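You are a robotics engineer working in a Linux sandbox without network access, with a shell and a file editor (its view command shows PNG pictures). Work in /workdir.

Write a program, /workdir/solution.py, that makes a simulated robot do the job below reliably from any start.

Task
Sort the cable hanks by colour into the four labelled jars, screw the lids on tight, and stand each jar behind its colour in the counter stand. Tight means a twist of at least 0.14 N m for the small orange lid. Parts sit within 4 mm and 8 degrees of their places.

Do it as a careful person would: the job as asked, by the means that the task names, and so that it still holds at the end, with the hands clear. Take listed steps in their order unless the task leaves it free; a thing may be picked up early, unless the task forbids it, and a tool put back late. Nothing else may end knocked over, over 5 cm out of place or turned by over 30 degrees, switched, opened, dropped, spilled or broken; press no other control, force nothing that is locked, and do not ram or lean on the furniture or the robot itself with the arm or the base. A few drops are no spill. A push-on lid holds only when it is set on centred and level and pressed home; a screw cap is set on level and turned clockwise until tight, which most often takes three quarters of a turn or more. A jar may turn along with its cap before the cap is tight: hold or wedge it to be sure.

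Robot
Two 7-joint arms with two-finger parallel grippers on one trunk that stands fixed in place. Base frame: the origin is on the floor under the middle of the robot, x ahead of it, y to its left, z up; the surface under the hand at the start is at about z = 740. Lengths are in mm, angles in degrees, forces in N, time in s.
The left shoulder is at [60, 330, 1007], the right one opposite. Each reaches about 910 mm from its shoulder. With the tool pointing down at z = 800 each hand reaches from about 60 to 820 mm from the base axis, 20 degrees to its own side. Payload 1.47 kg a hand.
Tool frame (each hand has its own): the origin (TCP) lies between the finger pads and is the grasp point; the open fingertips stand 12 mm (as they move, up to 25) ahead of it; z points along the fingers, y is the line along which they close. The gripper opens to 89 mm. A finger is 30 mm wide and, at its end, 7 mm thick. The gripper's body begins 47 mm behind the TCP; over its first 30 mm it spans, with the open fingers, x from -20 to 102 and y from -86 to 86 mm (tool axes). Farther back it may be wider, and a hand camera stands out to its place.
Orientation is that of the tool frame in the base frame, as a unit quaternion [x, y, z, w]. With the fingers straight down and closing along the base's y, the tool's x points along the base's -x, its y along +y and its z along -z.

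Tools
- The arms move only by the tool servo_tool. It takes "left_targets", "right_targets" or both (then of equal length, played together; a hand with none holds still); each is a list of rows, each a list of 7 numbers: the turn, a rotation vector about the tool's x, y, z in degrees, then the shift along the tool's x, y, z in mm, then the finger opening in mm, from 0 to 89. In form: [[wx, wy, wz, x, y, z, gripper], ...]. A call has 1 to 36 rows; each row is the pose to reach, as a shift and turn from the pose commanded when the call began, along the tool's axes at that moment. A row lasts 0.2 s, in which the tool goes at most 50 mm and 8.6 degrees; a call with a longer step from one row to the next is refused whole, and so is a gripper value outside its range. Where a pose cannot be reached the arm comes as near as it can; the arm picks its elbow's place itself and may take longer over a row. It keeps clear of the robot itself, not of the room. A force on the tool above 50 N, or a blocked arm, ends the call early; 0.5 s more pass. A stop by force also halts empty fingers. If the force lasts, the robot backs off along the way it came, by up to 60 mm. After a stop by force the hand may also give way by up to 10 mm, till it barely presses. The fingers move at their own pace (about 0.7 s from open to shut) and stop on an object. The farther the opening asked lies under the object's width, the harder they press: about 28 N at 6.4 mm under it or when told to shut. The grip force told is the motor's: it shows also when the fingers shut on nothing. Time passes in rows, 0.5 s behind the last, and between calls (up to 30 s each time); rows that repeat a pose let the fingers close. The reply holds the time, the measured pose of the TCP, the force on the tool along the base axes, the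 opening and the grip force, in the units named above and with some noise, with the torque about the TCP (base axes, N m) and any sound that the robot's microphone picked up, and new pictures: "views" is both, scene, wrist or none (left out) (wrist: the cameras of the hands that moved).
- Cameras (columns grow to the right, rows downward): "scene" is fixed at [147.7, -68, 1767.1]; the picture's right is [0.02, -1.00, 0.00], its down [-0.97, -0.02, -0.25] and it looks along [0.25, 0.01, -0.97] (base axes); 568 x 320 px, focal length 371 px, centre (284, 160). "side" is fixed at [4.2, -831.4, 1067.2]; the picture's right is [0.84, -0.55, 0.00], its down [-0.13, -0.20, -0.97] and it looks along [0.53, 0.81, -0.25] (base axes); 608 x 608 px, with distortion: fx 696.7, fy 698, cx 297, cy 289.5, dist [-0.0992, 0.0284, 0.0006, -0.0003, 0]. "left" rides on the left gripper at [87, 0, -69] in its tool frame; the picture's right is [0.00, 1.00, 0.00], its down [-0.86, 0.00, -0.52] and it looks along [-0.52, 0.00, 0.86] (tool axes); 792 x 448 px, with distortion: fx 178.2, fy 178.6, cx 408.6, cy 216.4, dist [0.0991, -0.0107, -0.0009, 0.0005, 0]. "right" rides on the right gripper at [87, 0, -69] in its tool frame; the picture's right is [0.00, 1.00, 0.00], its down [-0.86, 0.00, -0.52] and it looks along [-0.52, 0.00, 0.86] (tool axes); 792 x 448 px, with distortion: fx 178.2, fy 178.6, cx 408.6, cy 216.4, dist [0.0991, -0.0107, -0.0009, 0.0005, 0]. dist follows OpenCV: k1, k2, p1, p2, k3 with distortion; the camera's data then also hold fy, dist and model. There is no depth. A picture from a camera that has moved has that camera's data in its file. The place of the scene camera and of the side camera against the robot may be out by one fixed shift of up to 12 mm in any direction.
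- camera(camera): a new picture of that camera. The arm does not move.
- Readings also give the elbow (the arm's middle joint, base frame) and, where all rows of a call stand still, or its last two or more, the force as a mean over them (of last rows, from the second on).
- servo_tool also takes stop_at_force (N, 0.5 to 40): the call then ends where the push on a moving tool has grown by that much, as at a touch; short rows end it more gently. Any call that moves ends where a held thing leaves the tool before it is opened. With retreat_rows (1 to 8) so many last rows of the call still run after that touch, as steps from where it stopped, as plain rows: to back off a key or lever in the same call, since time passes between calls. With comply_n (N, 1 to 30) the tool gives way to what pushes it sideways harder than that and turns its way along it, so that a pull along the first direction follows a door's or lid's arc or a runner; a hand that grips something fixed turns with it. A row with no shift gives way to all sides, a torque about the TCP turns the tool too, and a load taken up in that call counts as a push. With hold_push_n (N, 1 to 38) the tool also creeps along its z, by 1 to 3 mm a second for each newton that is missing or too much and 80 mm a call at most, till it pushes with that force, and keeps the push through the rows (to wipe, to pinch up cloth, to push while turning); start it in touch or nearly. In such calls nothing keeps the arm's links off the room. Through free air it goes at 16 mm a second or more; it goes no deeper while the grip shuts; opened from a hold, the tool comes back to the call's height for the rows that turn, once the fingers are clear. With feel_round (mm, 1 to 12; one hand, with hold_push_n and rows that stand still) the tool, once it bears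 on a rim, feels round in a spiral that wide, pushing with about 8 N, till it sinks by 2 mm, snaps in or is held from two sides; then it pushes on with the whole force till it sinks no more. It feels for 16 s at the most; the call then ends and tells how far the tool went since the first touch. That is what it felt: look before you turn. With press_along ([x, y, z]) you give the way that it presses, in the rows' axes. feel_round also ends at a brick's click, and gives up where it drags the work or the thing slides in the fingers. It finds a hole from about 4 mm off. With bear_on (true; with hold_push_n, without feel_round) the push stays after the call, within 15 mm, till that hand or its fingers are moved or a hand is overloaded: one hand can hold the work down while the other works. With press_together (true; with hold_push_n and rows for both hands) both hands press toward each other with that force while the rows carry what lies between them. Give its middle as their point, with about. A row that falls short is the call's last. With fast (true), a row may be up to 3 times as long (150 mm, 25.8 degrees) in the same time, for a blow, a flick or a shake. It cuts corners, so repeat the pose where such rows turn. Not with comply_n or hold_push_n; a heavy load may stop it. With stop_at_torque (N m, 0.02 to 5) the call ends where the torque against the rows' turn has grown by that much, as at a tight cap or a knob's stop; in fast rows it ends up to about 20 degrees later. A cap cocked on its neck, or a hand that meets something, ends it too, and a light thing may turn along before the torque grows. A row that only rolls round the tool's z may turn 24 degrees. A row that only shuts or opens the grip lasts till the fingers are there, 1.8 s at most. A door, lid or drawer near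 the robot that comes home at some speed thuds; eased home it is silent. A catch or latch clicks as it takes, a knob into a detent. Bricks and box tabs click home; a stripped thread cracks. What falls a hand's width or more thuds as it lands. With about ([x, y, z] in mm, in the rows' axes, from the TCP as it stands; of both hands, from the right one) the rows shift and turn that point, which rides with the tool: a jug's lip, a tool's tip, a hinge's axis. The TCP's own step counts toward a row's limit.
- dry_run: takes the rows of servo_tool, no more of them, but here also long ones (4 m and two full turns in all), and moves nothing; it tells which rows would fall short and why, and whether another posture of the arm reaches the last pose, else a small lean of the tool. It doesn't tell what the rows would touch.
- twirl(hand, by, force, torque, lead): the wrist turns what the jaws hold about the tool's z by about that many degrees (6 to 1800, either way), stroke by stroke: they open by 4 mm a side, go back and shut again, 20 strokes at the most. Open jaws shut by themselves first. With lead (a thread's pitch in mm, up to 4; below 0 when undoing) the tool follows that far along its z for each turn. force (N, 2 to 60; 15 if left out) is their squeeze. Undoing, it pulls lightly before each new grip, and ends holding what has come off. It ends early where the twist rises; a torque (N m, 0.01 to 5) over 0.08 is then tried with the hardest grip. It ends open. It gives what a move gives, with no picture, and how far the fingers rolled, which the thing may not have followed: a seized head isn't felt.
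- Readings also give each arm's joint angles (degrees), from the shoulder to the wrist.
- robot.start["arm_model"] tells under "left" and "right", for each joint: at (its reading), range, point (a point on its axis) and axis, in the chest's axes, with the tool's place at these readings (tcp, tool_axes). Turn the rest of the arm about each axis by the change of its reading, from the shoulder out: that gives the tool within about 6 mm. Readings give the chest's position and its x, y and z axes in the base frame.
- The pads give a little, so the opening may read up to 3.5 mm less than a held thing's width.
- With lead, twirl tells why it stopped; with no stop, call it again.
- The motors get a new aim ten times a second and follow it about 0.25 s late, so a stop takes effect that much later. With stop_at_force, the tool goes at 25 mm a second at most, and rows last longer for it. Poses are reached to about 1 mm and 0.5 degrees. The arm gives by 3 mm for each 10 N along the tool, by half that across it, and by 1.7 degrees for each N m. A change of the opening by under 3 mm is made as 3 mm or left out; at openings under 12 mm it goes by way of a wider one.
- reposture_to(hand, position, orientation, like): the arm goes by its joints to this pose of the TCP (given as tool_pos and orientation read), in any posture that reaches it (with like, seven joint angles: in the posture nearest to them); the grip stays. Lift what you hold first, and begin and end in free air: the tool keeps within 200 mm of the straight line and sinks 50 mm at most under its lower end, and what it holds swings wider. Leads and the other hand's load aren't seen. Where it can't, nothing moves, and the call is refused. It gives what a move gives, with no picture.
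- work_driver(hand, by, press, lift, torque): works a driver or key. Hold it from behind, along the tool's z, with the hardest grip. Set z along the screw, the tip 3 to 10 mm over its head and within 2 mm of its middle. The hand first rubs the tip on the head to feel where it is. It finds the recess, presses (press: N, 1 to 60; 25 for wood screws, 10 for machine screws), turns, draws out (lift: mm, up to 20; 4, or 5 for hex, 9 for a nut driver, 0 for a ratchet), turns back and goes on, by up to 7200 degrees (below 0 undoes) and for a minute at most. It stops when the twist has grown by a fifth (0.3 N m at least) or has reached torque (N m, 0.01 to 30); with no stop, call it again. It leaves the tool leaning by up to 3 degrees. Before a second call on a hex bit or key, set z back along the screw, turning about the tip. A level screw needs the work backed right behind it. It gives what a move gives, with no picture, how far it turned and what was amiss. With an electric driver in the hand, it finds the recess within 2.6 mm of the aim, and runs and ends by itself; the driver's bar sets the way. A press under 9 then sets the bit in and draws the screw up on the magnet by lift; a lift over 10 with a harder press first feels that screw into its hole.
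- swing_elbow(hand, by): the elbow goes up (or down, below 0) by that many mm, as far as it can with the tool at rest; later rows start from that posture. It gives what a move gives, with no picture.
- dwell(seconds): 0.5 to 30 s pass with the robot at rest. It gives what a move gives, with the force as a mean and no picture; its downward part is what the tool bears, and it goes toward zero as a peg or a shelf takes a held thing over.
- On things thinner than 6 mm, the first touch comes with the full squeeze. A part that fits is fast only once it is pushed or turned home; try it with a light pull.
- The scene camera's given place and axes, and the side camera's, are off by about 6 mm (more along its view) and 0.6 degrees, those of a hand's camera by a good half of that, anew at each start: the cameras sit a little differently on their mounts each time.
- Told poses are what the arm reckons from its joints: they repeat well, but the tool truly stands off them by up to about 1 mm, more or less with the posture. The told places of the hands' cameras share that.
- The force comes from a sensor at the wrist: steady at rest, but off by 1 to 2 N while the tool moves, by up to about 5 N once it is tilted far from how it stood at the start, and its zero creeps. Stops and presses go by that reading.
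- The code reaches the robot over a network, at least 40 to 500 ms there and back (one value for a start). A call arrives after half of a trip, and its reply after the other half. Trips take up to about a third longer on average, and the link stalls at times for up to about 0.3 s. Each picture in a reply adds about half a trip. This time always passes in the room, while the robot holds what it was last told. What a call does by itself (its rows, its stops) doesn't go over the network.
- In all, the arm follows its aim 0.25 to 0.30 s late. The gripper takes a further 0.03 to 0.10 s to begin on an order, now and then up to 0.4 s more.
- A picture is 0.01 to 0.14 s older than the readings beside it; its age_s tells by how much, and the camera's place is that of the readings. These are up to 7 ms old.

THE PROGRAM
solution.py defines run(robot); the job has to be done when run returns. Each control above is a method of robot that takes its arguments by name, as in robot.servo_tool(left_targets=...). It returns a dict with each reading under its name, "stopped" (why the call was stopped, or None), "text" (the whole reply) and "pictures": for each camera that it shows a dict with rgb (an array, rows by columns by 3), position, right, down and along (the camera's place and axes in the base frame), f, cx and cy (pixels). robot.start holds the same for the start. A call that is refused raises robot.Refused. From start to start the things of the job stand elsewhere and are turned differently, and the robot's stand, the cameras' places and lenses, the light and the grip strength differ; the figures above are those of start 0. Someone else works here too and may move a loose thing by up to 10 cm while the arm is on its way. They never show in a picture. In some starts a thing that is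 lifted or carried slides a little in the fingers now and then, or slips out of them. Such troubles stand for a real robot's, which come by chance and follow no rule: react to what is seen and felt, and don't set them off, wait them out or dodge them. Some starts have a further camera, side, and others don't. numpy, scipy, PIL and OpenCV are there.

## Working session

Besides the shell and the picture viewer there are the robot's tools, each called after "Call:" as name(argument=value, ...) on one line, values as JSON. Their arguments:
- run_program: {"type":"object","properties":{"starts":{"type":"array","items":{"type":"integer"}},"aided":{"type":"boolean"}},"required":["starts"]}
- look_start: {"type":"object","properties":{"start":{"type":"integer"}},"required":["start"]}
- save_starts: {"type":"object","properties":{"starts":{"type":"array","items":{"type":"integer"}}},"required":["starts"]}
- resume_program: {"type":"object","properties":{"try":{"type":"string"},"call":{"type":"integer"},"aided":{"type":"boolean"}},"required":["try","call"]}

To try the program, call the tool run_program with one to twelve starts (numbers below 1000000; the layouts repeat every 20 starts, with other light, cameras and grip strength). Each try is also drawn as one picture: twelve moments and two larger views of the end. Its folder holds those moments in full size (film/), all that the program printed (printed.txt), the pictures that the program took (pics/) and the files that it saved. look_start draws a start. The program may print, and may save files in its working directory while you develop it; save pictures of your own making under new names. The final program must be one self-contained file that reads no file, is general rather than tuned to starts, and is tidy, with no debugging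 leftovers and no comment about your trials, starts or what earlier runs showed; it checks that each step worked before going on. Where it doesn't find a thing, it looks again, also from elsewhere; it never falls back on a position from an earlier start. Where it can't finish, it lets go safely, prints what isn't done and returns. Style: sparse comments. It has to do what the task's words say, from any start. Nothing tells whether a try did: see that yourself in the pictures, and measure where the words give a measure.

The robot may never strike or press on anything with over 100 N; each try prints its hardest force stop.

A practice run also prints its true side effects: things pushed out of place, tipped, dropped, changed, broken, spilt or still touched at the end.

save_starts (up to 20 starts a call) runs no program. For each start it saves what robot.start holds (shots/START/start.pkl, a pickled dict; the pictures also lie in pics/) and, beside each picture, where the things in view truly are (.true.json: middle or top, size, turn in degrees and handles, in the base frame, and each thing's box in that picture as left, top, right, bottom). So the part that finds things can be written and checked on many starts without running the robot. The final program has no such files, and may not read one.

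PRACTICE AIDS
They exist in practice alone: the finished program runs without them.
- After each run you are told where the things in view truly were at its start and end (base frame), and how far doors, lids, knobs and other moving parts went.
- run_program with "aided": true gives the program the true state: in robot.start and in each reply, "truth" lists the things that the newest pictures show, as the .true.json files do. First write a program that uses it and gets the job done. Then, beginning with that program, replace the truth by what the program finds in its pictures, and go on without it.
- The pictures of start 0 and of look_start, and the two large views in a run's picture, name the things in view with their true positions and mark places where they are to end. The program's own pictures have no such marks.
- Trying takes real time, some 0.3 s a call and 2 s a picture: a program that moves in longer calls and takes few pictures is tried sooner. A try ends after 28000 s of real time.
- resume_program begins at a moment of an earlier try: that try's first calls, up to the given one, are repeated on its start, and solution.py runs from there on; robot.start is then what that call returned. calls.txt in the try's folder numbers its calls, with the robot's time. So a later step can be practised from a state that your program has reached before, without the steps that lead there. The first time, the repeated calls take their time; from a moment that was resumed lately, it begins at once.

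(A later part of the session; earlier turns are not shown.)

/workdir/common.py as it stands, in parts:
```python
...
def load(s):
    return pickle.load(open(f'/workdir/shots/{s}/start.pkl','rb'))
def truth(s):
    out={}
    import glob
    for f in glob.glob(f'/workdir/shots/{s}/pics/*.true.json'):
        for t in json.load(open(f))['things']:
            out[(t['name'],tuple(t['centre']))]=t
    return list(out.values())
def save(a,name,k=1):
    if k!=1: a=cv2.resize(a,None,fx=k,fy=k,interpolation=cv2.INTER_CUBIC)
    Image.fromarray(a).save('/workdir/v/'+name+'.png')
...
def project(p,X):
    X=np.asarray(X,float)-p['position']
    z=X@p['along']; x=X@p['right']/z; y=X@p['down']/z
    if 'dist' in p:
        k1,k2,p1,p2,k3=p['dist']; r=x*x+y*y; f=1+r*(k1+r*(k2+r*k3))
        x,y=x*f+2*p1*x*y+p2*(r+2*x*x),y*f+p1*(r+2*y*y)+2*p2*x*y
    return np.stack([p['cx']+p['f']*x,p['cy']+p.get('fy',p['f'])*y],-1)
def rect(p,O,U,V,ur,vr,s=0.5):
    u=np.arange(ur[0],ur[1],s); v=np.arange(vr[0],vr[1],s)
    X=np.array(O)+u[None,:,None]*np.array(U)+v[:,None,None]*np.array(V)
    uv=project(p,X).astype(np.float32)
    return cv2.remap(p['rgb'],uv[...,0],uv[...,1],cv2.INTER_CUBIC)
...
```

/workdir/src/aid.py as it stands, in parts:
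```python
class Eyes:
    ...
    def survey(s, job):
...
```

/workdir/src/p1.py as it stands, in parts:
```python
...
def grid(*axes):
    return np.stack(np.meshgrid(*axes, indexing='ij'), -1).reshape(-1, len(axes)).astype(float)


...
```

```bash
cd /workdir && ls runs/011_start212/ | head -120; cat > sheet.py <<'E'
import sys,pickle,numpy as np,cv2
from common import save
def sheet(files,name,cols=2,k=1):
    ims=[]
    for f in files:
        d=pickle.load(open(f,'rb')); im=d['pic']['rgb'].copy()
        cv2.putText(im,f.split('runs/')[-1],(4,14),0,.45,(255,255,0))
        ims.append(im)
    while len(ims)%cols: ims.append(ims[0]*0)
    save(np.vstack([np.hstack(ims[i:i+cols]) for i in range(0,len(ims),cols)]),name,k)
if __name__=='__main__': sheet(sys.argv[2:],sys.argv[1])
E
python3 sheet.py a $(ls runs/011_start212/*survey*.pkl | head -4)
```

```text
006_survey_left.pkl
008_survey_left.pkl
011_survey_right.pkl
013_survey_right.pkl
015_hank_right.pkl
017_hank_right.pkl
022_jarput_hank_right.pkl
027_put_hank_right.pkl
029_hank_right.pkl
031_hank_right.pkl
036_jarput_hank_right.pkl
041_put_hank_right.pkl
043_hank_right.pkl
045_hank_right.pkl
050_jarput_hank_right.pkl
055_put_hank_right.pkl
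057_hank_right.pkl
059_hank_right.pkl
064_jarput_hank_right.pkl
069_put_hank_right.pkl
072_hank_left.pkl
074_hank_left.pkl
079_jarput_hank_left.pkl
084_put_hank_left.pkl
086_hank_left.pkl
088_hank_left.pkl
093_jarput_hank_left.pkl
098_put_hank_left.pkl
100_hank_left.pkl
102_hank_left.pkl
107_jarput_hank_left.pkl
112_put_hank_left.pkl
114_hank_left.pkl
116_hank_left.pkl
121_jarput_hank_left.pkl
126_put_hank_left.pkl
129_lid_right.pkl
131_lid_right.pkl
137_jarhold_jar_left.pkl
139_jarhold_jar_left.pkl
143_set_lid_right.pkl
144_set_lid_left.pkl
147_set_lid_left.pkl
175_cap_jar_left.pkl
178_lid_right.pkl
180_lid_right.pkl
186_jarhold_jar_left.pkl
188_jarhold_jar_left.pkl
192_set_lid_right.pkl
193_set_lid_left.pkl
197_set_lid_left.pkl
225_cap_jar_left.pkl
228_lid_left.pkl
230_lid_left.pkl
236_jarhold_jar_right.pkl
238_jarhold_jar_right.pkl
242_set_lid_left.pkl
243_set_lid_right.pkl
247_set_lid_right.pkl
274_cap_jar_right.pkl
277_jarfetch_jar_left.pkl
285_jarshift_jar_left.pkl
288_lid_left.pkl
290_lid_left.pkl
296_jarhold_jar_right.pkl
298_jarhold_jar_right.pkl
302_set_lid_left.pkl
303_set_lid_right.pkl
306_set_lid_right.pkl
334_cap_jar_right.pkl
337_jarfetch_jar_left.pkl
342_stand_jar_left.pkl
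348_stand_jar_left.pkl
350_jarfetch_jar_left.pkl
355_stand_jar_left.pkl
366_stand_jar_left.pkl
369_jarfetch_jar_right.pkl
374_stand_jar_right.pkl
380_stand_jar_right.pkl
383_jarfetch_jar_left.pkl
388_stand_jar_left.pkl
394_stand_jar_left.pkl
calls.txt
film
film.png
log.txt
pics
printed.txt
solution.py
start.pkl
```

View /workdir/v/a.png

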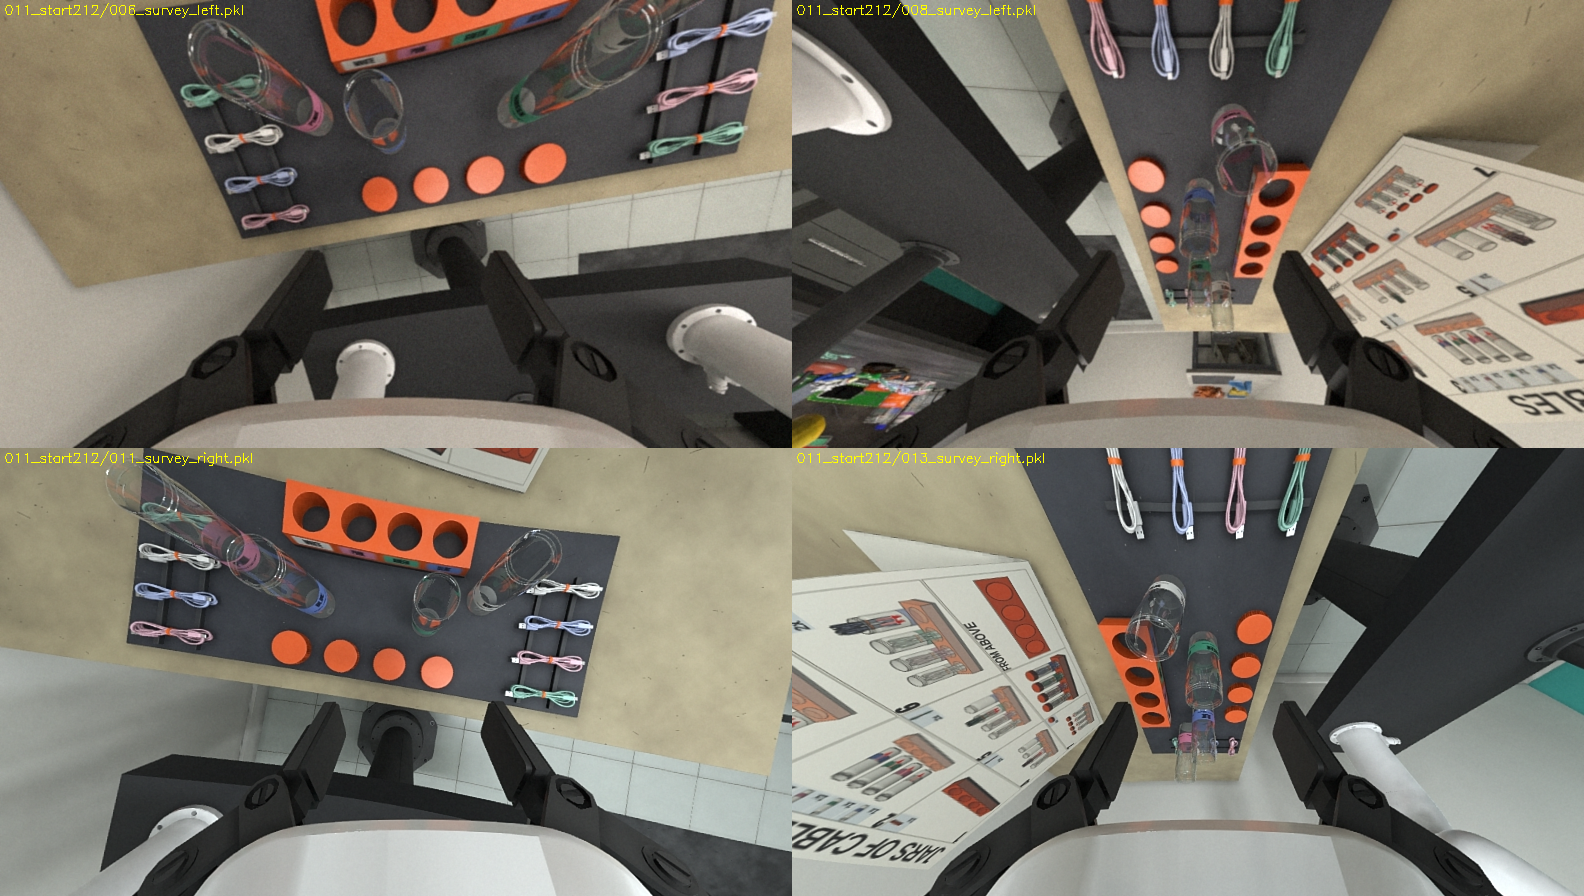

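```bash
cd /workdir && r=runs/011_start212; python3 sheet.py a $r/015* $r/017* $r/022* $r/027* $r/093* $r/098*;  python3 sheet.py b $r/129* $r/131* $r/137* $r/139* $r/143* $r/144* $r/147* $r/175*; python3 sheet.py c $r/277* $r/285* $r/337* $r/342* $r/348* $r/394*
```

```text
(no output)
```

View /workdir/v/a.png

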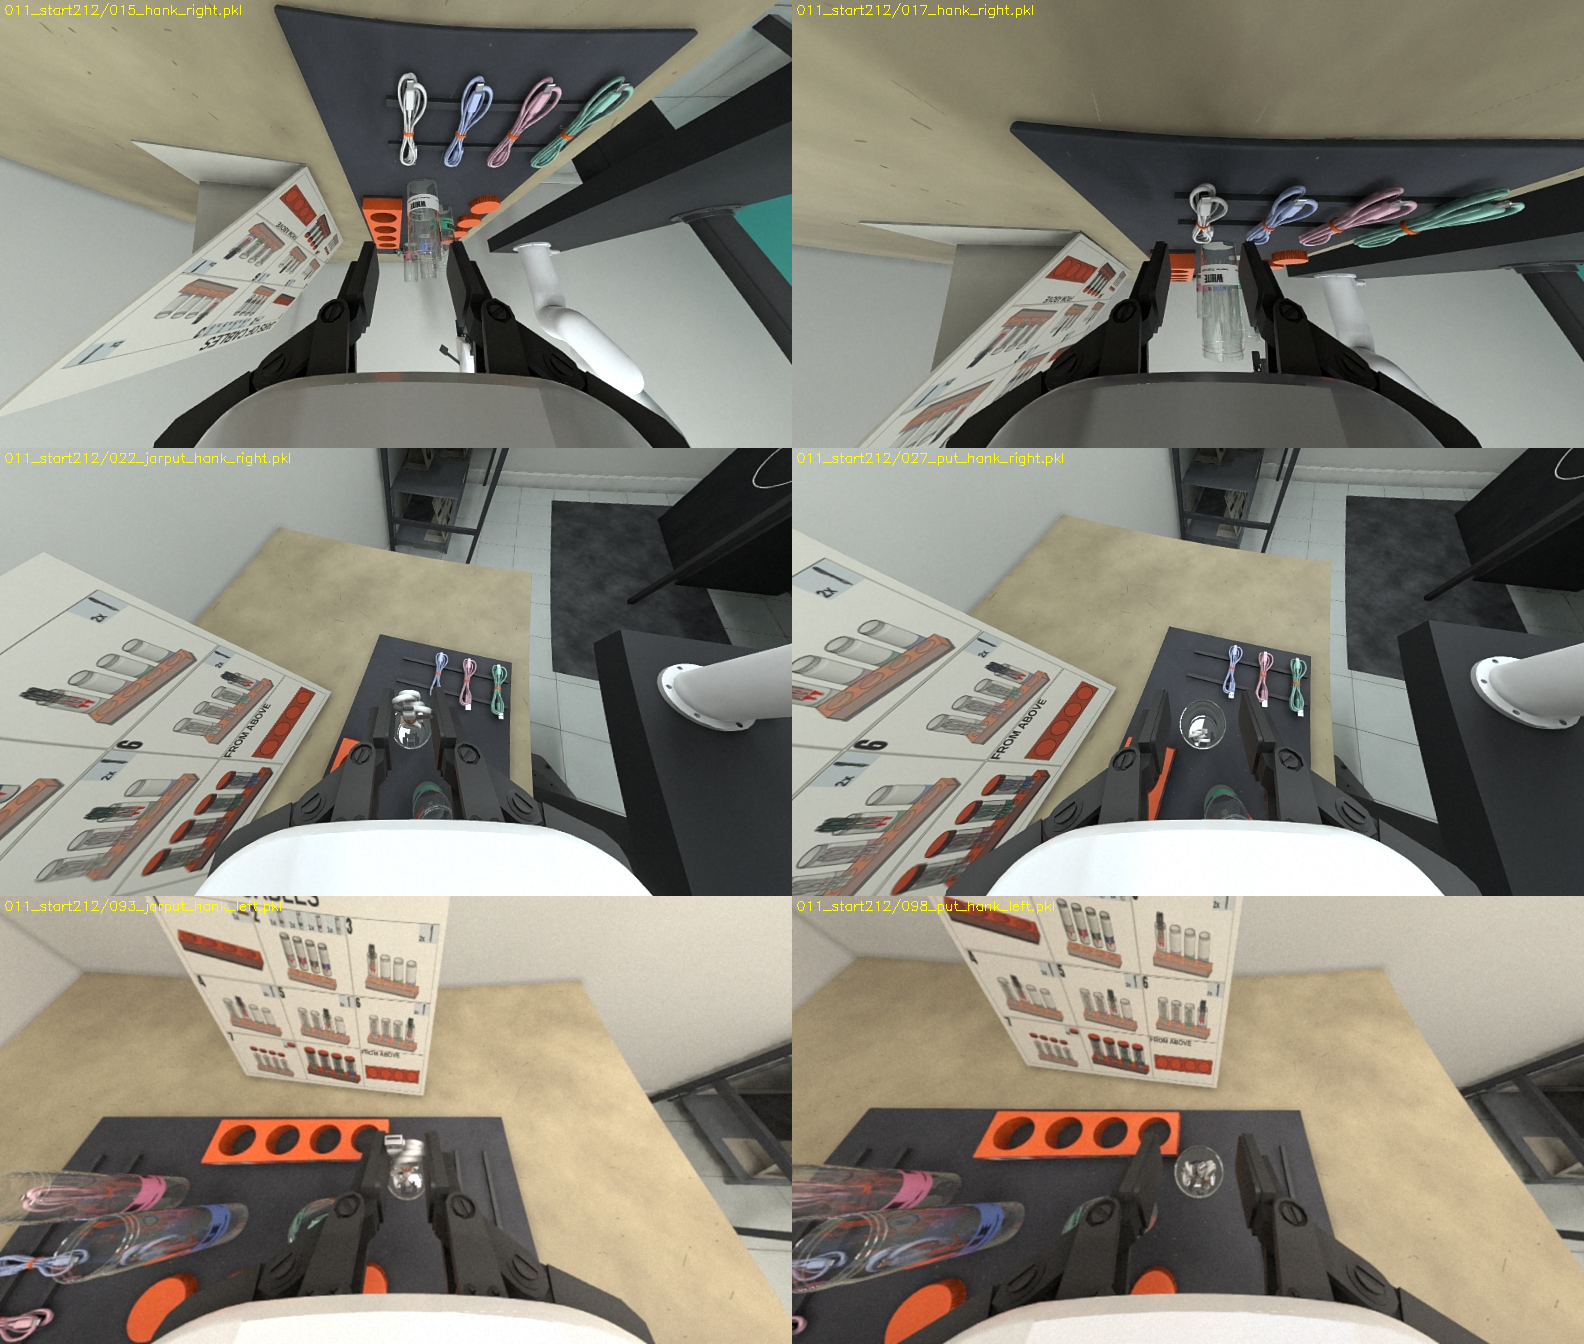

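View /workdir/v/b.png

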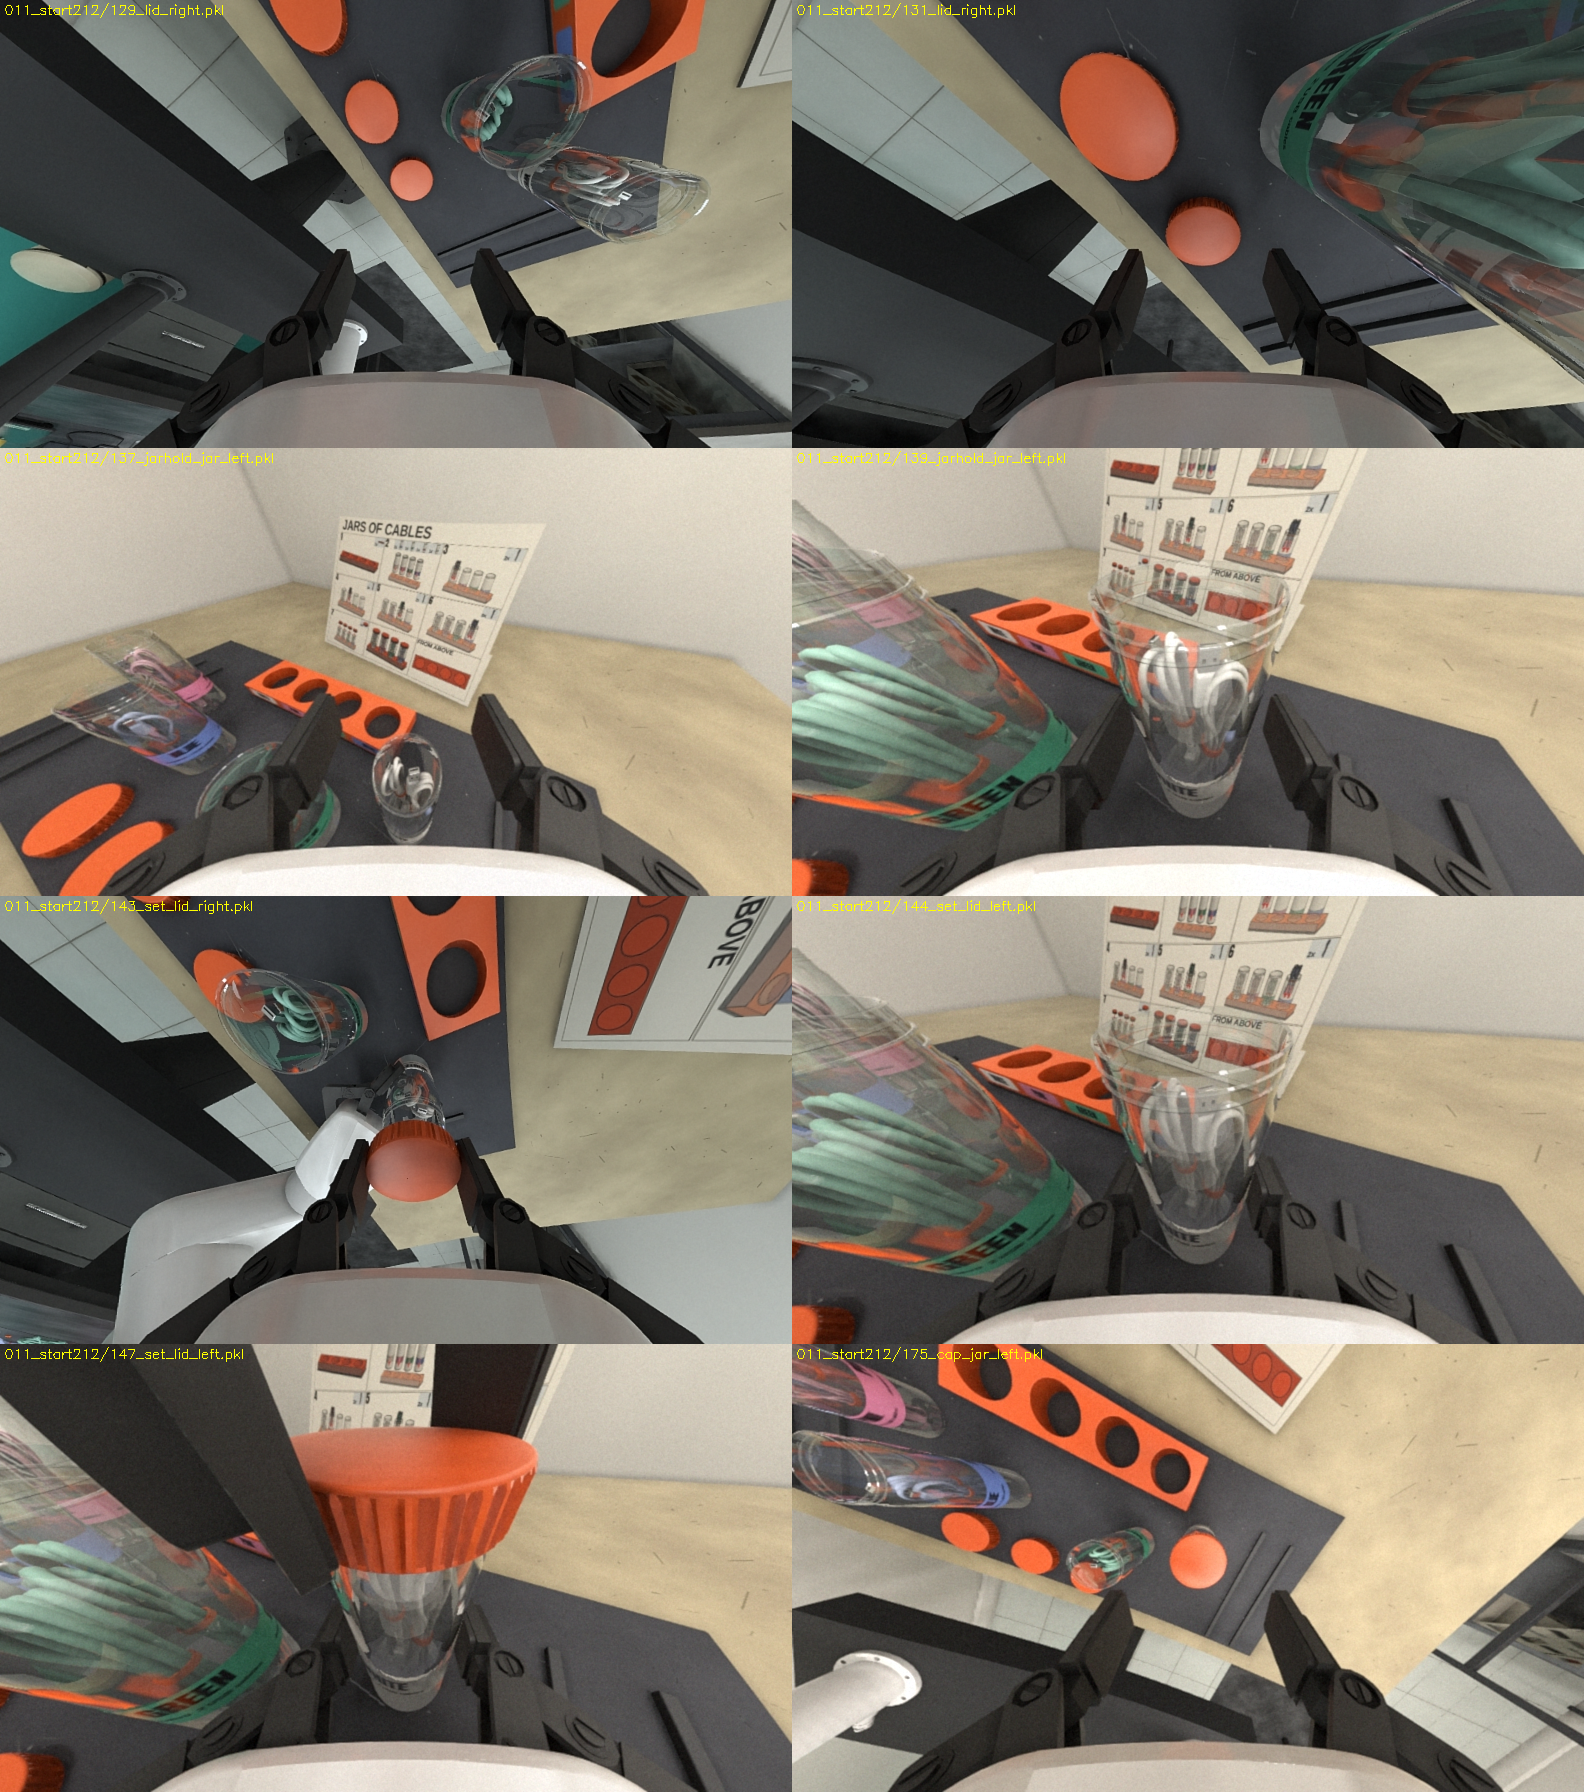

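View /workdir/v/c.png

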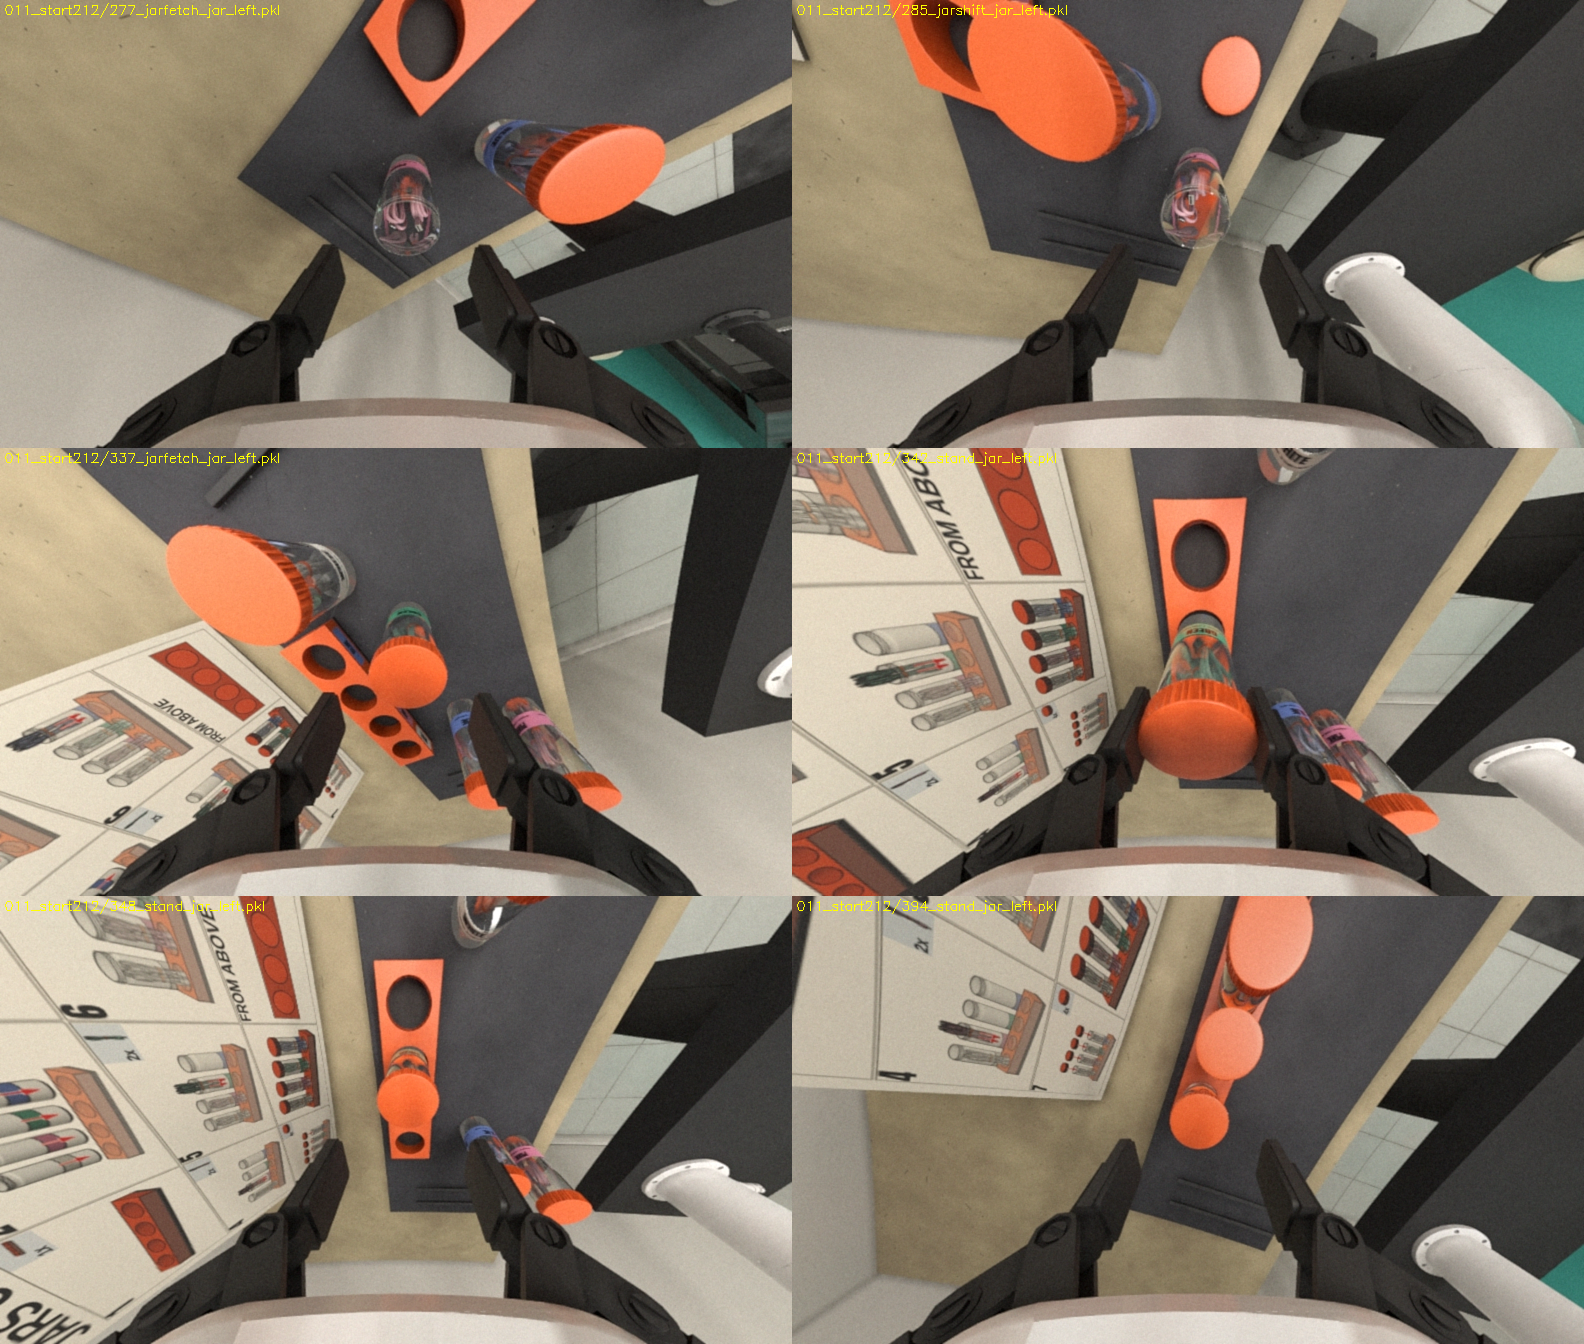

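```bash
cd /workdir && cat > ds.py <<'E'
import glob,pickle,numpy as np,cv2,os
from common import *
def snaps(pat):
    for f in sorted(glob.glob('/workdir/runs/'+pat)):
        d=pickle.load(open(f,'rb')); d['file']=f.split('runs/')[-1]; yield d
def things(d,word): return [t for t in d['truth'] if word in t['name']]
def px(p,X):
    uv=project(p,X).reshape(-1,2); ok=(uv[:,0]>1)&(uv[:,0]<790)&(uv[:,1]>1)&(uv[:,1]<446)
    uv=uv[ok].round().astype(int); return p['rgb'][uv[:,1],uv[:,0]].astype(float)
E
cat > s1.py <<'E'
from ds import *
d=next(snaps('011_start212/006*.pkl')); print(d['truth'][0]); print({k:v for k,v in d['pic'].items() if k!='rgb'}); print([t['name'] for t in d['truth']])
print(type(pickle.load(open('runs/010_start102/survey.pkl','rb'))))
for n in range(20):
  s=load(n); T=truth(n)
  C=np.mean([t['centre'][:2] for t in T if 'hank' in t['name']],0)+[136,0]
  for cam in ('left','right'):
    p=s['pictures'][cam]; out=[]
    def med(X):
        a=px(p,X); return a
    g=np.array([[C[0]+u,C[1]+v,748] for u in range(-250,40,10) for v in range(-380,380,10)])
    mat=np.median(px(p,g),0); out.append(mat)
    g=np.array([[C[0]+u,C[1]+v,740] for u in range(-250,40,10) for v in list(range(-520,-420,10))+list(range(420,520,10))])
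    a=px(p,g); out.append(np.median(a,0) if len(a) else np.zeros(3))
    a=px(p,[[*t['centre'][:2],764] for t in T if 'lid' in t['name']]); out.append(np.median(a,0) if len(a) else np.zeros(3))
    for c in ('white','pink','green','blue'):
        X=[np.array(t['centre'])+[j,k,3] for t in T if c+' cable' in t['name'] and (t['centre'][1]-C[1])*(1 if cam=='left' else -1)>0 for j in range(-8,9,2) for k in list(range(-45,-12,2))+list(range(12,45,2))]
        a=px(p,X) if X else []
        out.append(np.median(a[a.sum(1)>np.percentile(a.sum(1),60)],0) if len(a)>50 else np.zeros(3))
    if n<12: print(n,cam[0],' | '.join(' '.join('%3d'%x for x in o) for o in out))
E
python3 s1.py
```

```text
{'name': 'white labelled jar', 'centre': [573.0, -110.0, 818.0], 'size': [55.0, 55.0, 140.0], 'yaw': -90.0, 'tilt': 0, 'foot_top_z': [748.0, 888.0]}
{'position': array([ 458.5,  163.3, 1084.7]), 'right': array([-1.73e-01, -9.85e-01,  4.00e-04]), 'down': array([-0.9584,  0.1684,  0.2305]), 'along': array([-0.2271,  0.0394, -0.973 ]), 'f': 178.2, 'cx': 408.6, 'cy': 216.4, 'fy': 178.6, 'dist': array([ 0.0991, -0.0107, -0.0009,  0.0005,  0.    ]), 'model': 'radial', 'age_s': 0.042}
['white labelled jar', 'white cable hank', 'white cable hank', 'pink labelled jar', 'pink cable hank', 'pink cable hank', 'green labelled jar', 'green cable hank', 'green cable hank', 'blue labelled jar', 'blue cable hank', 'blue cable hank', 'small orange lid', 'small orange lid', 'small orange lid', 'small orange lid']
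<class 'list'>
0 l  52  53  51 | 115 107  81 | 193  97  65 | 165 166 157 | 154 127 129 |  95 123 110 | 129 138 154
0 r  58  52  49 | 155 135 103 | 204  83  45 | 191 180 171 | 183 141 143 | 119 142 124 | 149 149 164
1 l  64  62  60 | 136 123  94 |   0   0   0 | 174 171 160 |   0   0   0 | 110 140 123 |   0   0   0
1 r  64  61  59 | 177 164 133 |   0   0   0 | 214 210 205 | 198 162 171 |   0   0   0 | 163 171 196
2 l  53  52  52 | 121 113  89 | 203 100  69 | 101 101  96 | 143 115 121 |  73  96  86 | 108 116 133
2 r  55  53  52 | 144 133 107 | 197  83  45 | 161 161 157 | 170 137 145 | 119 155 142 | 129 136 161
3 l  61  59  57 | 134 122  92 | 232 130  97 | 175 171 161 | 170 136 139 | 108 133 120 | 138 144 162
3 r  57  55  55 | 145 134 107 | 208  90  49 | 192 188 181 | 162 131 136 | 123 153 138 | 140 145 162
4 l  57  56  55 | 134 124  94 | 212 110  77 | 166 164 154 | 163 133 135 |  96 124 108 | 126 133 149
4 r  67  63  59 | 174 154 119 | 235  98  52 | 214 201 188 | 199 153 152 | 145 169 146 | 167 165 181
5 l  58  53  54 | 127 108  87 | 202  91  62 | 153 141 139 | 159 120 129 |  72  86  78 | 126 124 149
5 r  59  58  60 | 156 143 123 | 204  87  51 | 209 206 210 | 203 171 186 | 132 164 158 | 164 171 203
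6 l  65  60  56 | 136 120  89 | 246 119  79 | 169 162 151 | 176 137 136 |  81  96  83 | 135 138 153
6 r  58  51  46 | 138 121  87 | 207  83  41 | 182 174 159 | 175 138 136 | 134 156 136 | 146 146 157
7 l  53  51  51 | 131 121  94 | 187  88  56 | 111 110 106 | 128 102 106 |  75  98  84 |  84  87 102
7 r  68  64  60 | 181 165 127 | 224  92  47 | 202 197 185 | 208 166 169 | 147 182 161 | 165 171 192
8 l  62  63  64 | 134 125  99 | 232 119  85 | 184 185 180 | 184 153 162 | 102 128 117 | 155 162 185
8 r  57  56  56 | 158 146 119 | 204  87  48 | 200 197 195 | 179 147 156 | 135 170 157 | 161 170 195
9 l  65  62  62 | 159 143 113 | 240 115  76 | 165 160 154 | 172 136 142 | 103 127 115 | 116 120 140
9 r  58  54  53 | 167 150 119 | 210  87  42 | 192 187 178 | 193 158 163 | 148 178 162 | 146 148 166
10 l  55  54  53 | 126 114  90 | 205  96  62 | 127 124 119 | 156 126 131 |  88 112 101 | 124 132 153
10 r  58  53  50 | 156 138 107 | 206  83  42 | 176 166 156 | 187 147 150 | 130 153 136 | 143 141 158
11 l  77  71  65 | 161 139 100 | 254 123  72 | 200 190 171 | 204 156 152 | 111 135 116 | 161 162 176
11 r  70  60  49 | 199 167 120 | 226  86  38 | 213 195 172 | 219 166 158 | 160 185 154 | 176 169 178
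```

```bash
cd /workdir && cat > s2.py <<'E'
from ds import *
import itertools
def stats(p,T,C):
    out=[]
    g=np.array([[C[0]+u,C[1]+v,748] for u in range(-250,40,10) for v in range(-380,380,10)])
    g=g[(g-p['position'])@p['along']>30]
    mat=np.median(px(p,g),0); out.append(mat)
    g=np.array([[C[0]+u,C[1]+v,740] for u in range(-250,40,10) for v in list(range(-520,-420,10))+list(range(420,520,10))]); g=g[(g-p['position'])@p['along']>30]
    a=px(p,g); out.append(np.median(a,0) if len(a) else np.zeros(3))
    a=px(p,[[*t['centre'][:2],764] for t in T if 'lid' in t['name']] or [[0,0,0]]); out.append(np.median(a,0) if len(a) else np.zeros(3))
    for c in ('white','pink','green','blue'):
        X=[np.array(t['centre'])+[j,k,3] for t in T if c+' cable' in t['name'] and t['centre'][2]<770 and np.linalg.norm(t['centre']-p['position'])<450 for j in range(-8,9,2) for k in list(range(-45,-12,2))+list(range(12,45,2))]
        a=px(p,X) if X else []
        out.append(np.median(a[a.sum(1)>np.percentile(a.sum(1),60)],0) if len(a)>50 else np.zeros(3))
    return ' | '.join(' '.join('%3d'%x for x in o) for o in out)
for r in (200,201,207,212):
    S=list(snaps(f'011_start{r}/0[0-3]*.pkl'))
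    T=truth(r%20); C=np.mean([t['centre'][:2] for t in T if 'hank' in t['name']],0)+[136,0]
    for d in S[:7]: print(d['file'][9:-4].ljust(26),stats(d['pic'],d['truth'],C))
L=pickle.load(open('runs/010_start102/survey.pkl','rb')); print(len(L),type(L[0]), L[0].keys() if hasattr(L[0],'keys') else [type(x) for x in L[0]])
E
python3 s2.py
```

```text
200/006_survey_left         71  67  65 | 144 129 101 | 254 138 102 | 174 164 157 | 139 106 110 | 104 120 106 | 122 124 144
200/008_survey_left         76  72  70 | 178 166 137 | 255 163 133 | 168 159 152 | 179 138 143 | 115 138 123 | 142 142 165
200/011_survey_right        63  61  61 | 169 158 130 | 205  91  54 | 207 204 202 | 200 164 174 | 143 176 164 | 163 170 201
200/013_survey_right        62  60  59 | 127 117 100 | 212  91  49 | 195 195 190 | 179 146 157 | 119 156 144 | 156 166 192
200/015_hank_right         111  87  80 | 141 131 127 | 252 126  86 | 216 215 210 | 203 164 176 | 135 175 161 | 165 176 208
200/017_hank_right          87  71  72 | 148 121  98 |  93  62  53 | 196 195 191 | 179 145 154 | 107 137 125 | 146 155 185
200/022_jarput_hank_right   62  61  62 | 141 131 106 | 228 100  54 |   0   0   0 | 233 236 234 | 243 246 246 | 218 220 219
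201/006_survey_left         61  57  54 | 130 116  90 | 225 114  79 | 165 159 152 | 142 111 113 | 107 135 119 | 126 130 147
201/008_survey_left         64  60  58 | 164 149 119 | 232 140 113 | 170 163 155 | 171 135 139 | 108 134 120 | 140 143 160
201/011_survey_right        68  66  64 | 180 166 132 | 225 102  61 |   0   0   0 | 217 179 188 | 164 198 183 | 179 187 212
201/013_survey_right        63  59  55 | 124 114  92 | 206  88  46 | 196 193 184 | 194 157 163 | 136 170 154 | 161 168 190
201/015_hank_right          93  64  62 | 126 117 100 | 127  74  53 | 196 194 185 | 183 149 154 | 132 154 138 | 152 157 179
201/017_hank_right          70  59  57 | 134 118  99 |  28  12  11 | 177 173 166 | 168 135 139 | 120 142 131 | 137 143 164
201/022_jarput_hank_right   58  56  55 | 129 119  94 | 215  91  49 |   0   0   0 | 213 212 206 | 224 224 218 | 205 204 197
207/006_survey_left         60  56  54 | 136 119  91 | 218 107  74 | 159 151 144 | 128  98  99 | 102 125 110 | 120 123 140
207/008_survey_left         69  63  61 | 169 153 123 | 241 135 102 | 170 161 153 | 191 151 155 | 116 143 126 | 149 150 171
207/011_survey_right        73  67  63 | 186 167 134 | 223  96  55 | 212 205 196 | 209 167 172 | 142 175 157 | 175 180 204
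207/013_survey_right        74  66  61 | 143 129 102 | 228  95  51 | 202 194 185 | 202 163 168 | 137 169 153 | 171 175 197
207/015_hank_right         111  87  72 | 144 134 116 | 220 114  73 | 196 187 179 | 179 139 143 | 153 161 139 | 150 153 177
207/017_hank_right          99  73  69 | 152 117  98 |  83  54  43 | 186 178 168 | 174 134 138 | 122 154 137 | 129 132 153
207/022_jarput_hank_right   74  71  70 | 177 160 127 | 165 163 160 |   0   0   0 | 184 142 147 | 127 156 139 | 131 134 153
212/006_survey_left         68  65  63 | 142 127  97 | 246 132  97 | 178 171 162 | 152 119 121 | 108 135 117 | 124 127 146
212/008_survey_left         79  74  72 | 182 167 138 | 252 156 125 | 193 187 177 | 220 184 188 | 141 173 154 | 187 192 207
212/011_survey_right        67  68  69 | 167 161 136 | 219 101  60 | 221 226 226 | 226 194 208 | 165 212 198 | 183 197 229
212/013_survey_right        68  68  69 | 145 141 118 | 227 102  57 | 202 207 205 | 198 169 180 | 126 167 156 | 168 183 214
212/015_hank_right          97  77  74 | 134 127 125 | 232 119  79 | 216 220 220 | 187 156 168 | 124 165 153 | 154 168 200
212/017_hank_right          76  66  68 | 126 114  99 |  31  30  28 | 180 184 182 | 177 149 159 | 122 161 149 | 143 156 184
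212/022_jarput_hank_right   71  74  77 | 173 168 141 | 165 166 167 |   0   0   0 | 185 159 170 | 130 168 158 | 148 159 186
5 <class 'dict'> dict_keys(['stopped', 'text', 'time', 'left_tool_pos', 'left_orientation', 'left_force', 'left_ft_torque', 'left_gripper_width', 'left_grip_force', 'left_joint angles', 'left_elbow', 'right_tool_pos', 'right_orientation', 'right_force', 'right_ft_torque', 'right_gripper_width', 'right_grip_force', 'right_joint angles', 'right_elbow', 'chest position', 'chest axes', 'truth', 'pictures', 'arm_model'])
```

```bash
cd /workdir && cat > s3.py <<'E'
from ds import *
S=set()
for n in range(20):
  s=load(n)
  for cam,p in s['pictures'].items(): S.add((cam,p['rgb'].shape,p['f'],p['cx'],p['cy'],tuple(p.get('dist',()))))
for r in (200,201,207,212):
  s=pickle.load(open(f'runs/011_start{r}/start.pkl','rb'))
  for cam,p in s['pictures'].items(): S.add((cam,p['rgb'].shape,p['f'],p['cx'],p['cy'],tuple(p.get('dist',()))))
for x in sorted(S):
  if x[0]!='scene': print(x[:5],np.array(x[5]))
print([x[2] for x in S if x[0]=='scene'])
ims=[]
for n in (1,5,9): 
  s=load(n); ims.append(np.hstack([s['pictures']['left']['rgb'],s['pictures']['right']['rgb'],cv2.resize(s['pictures']['scene']['rgb'],(795,448))]))
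save(np.vstack(ims),'a',.66)
E
python3 s3.py
```

```text
('left', (448, 792, 3), 178.2, 408.6, 216.4) [ 0.0991 -0.0107 -0.0009  0.0005  0.    ]
('right', (448, 792, 3), 178.2, 408.6, 216.4) [ 0.0991 -0.0107 -0.0009  0.0005  0.    ]
('side', (608, 608, 3), 515.5, 297.0, 289.5) [-0.0992  0.0284  0.0006 -0.0003  0.    ]
('side', (608, 608, 3), 518.7, 297.0, 289.5) [-0.0992  0.0284  0.0006 -0.0003  0.    ]
('side', (608, 608, 3), 520.3, 297.0, 289.5) [-0.0992  0.0284  0.0006 -0.0003  0.    ]
('side', (608, 608, 3), 542.3, 297.0, 289.5) [-0.0992  0.0284  0.0006 -0.0003  0.    ]
('side', (608, 608, 3), 554.7, 297.0, 289.5) [-0.0992  0.0284  0.0006 -0.0003  0.    ]
('side', (608, 608, 3), 559.4, 297.0, 289.5) [-0.0992  0.0284  0.0006 -0.0003  0.    ]
('side', (608, 608, 3), 562.8, 297.0, 289.5) [-0.0992  0.0284  0.0006 -0.0003  0.    ]
('side', (608, 608, 3), 597.7, 297.0, 289.5) [-0.0992  0.0284  0.0006 -0.0003  0.    ]
('side', (608, 608, 3), 607.0, 297.0, 289.5) [-0.0992  0.0284  0.0006 -0.0003  0.    ]
('side', (608, 608, 3), 636.9, 297.0, 289.5) [-0.0992  0.0284  0.0006 -0.0003  0.    ]
('side', (608, 608, 3), 639.8, 297.0, 289.5) [-0.0992  0.0284  0.0006 -0.0003  0.    ]
('side', (608, 608, 3), 641.8, 297.0, 289.5) [-0.0992  0.0284  0.0006 -0.0003  0.    ]
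('side', (608, 608, 3), 665.1, 297.0, 289.5) [-0.0992  0.0284  0.0006 -0.0003  0.    ]
('side', (608, 608, 3), 696.7, 297.0, 289.5) [-0.0992  0.0284  0.0006 -0.0003  0.    ]
('side', (608, 608, 3), 715.8, 297.0, 289.5) [-0.0992  0.0284  0.0006 -0.0003  0.    ]
('side', (608, 608, 3), 754.8, 297.0, 289.5) [-0.0992  0.0284  0.0006 -0.0003  0.    ]
[393.1, 329.8, 355.7, 377.0, 387.4, 373.3, 377.2, 414.1, 337.9, 306.8, 370.7, 436.8, 439.6, 376.1, 297.2, 354.5, 279.7, 376.0, 386.4, 395.4, 439.4, 333.4, 401.5]
```

View /workdir/v/a.png

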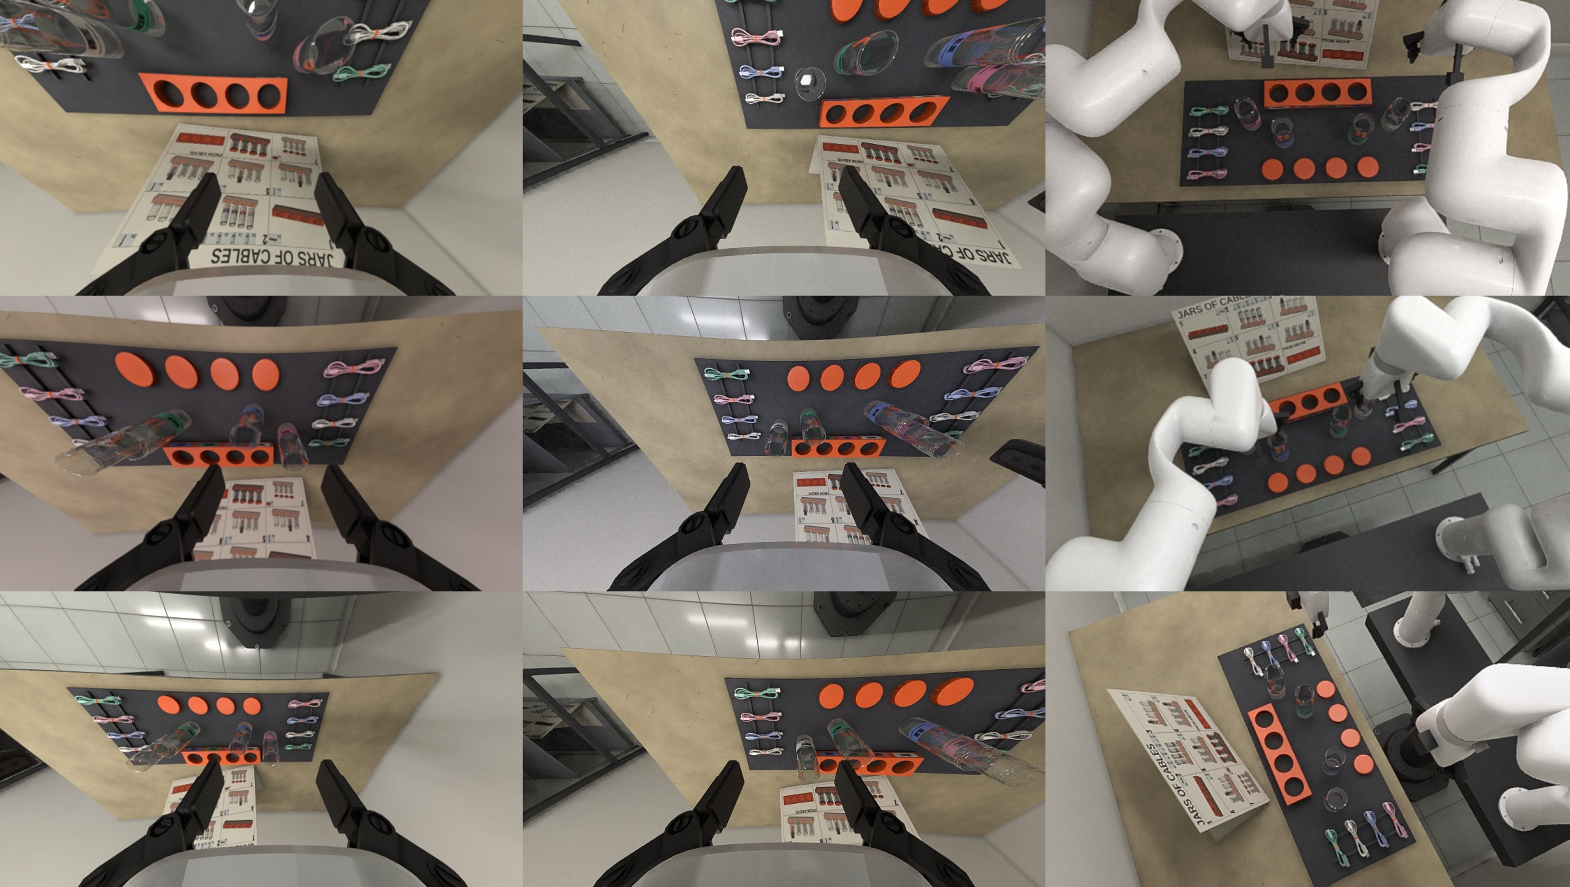

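```bash
cd /workdir && cat > s4.py <<'E'
from ds import *
ims=[]
for f in ('011_start212/011*','011_start200/006*','011_start207/011*'):
  d=next(snaps(f+'.pkl')); r=int(f[9:12]); T=truth(r%20); C=np.mean([t['centre'][:2] for t in T if 'hank' in t['name']],0)+[136,0]
  im=rect(d['pic'],[C[0],C[1],779],[0,-1,0],[-1,0,0],(-190,190),(-60,70),.25)
  ims.append(grid(im,(-190,190),(-60,70),.25,step=38))
save(np.vstack(ims),'a',.8)
E
python3 s4.py
```

```text
(no output)
```

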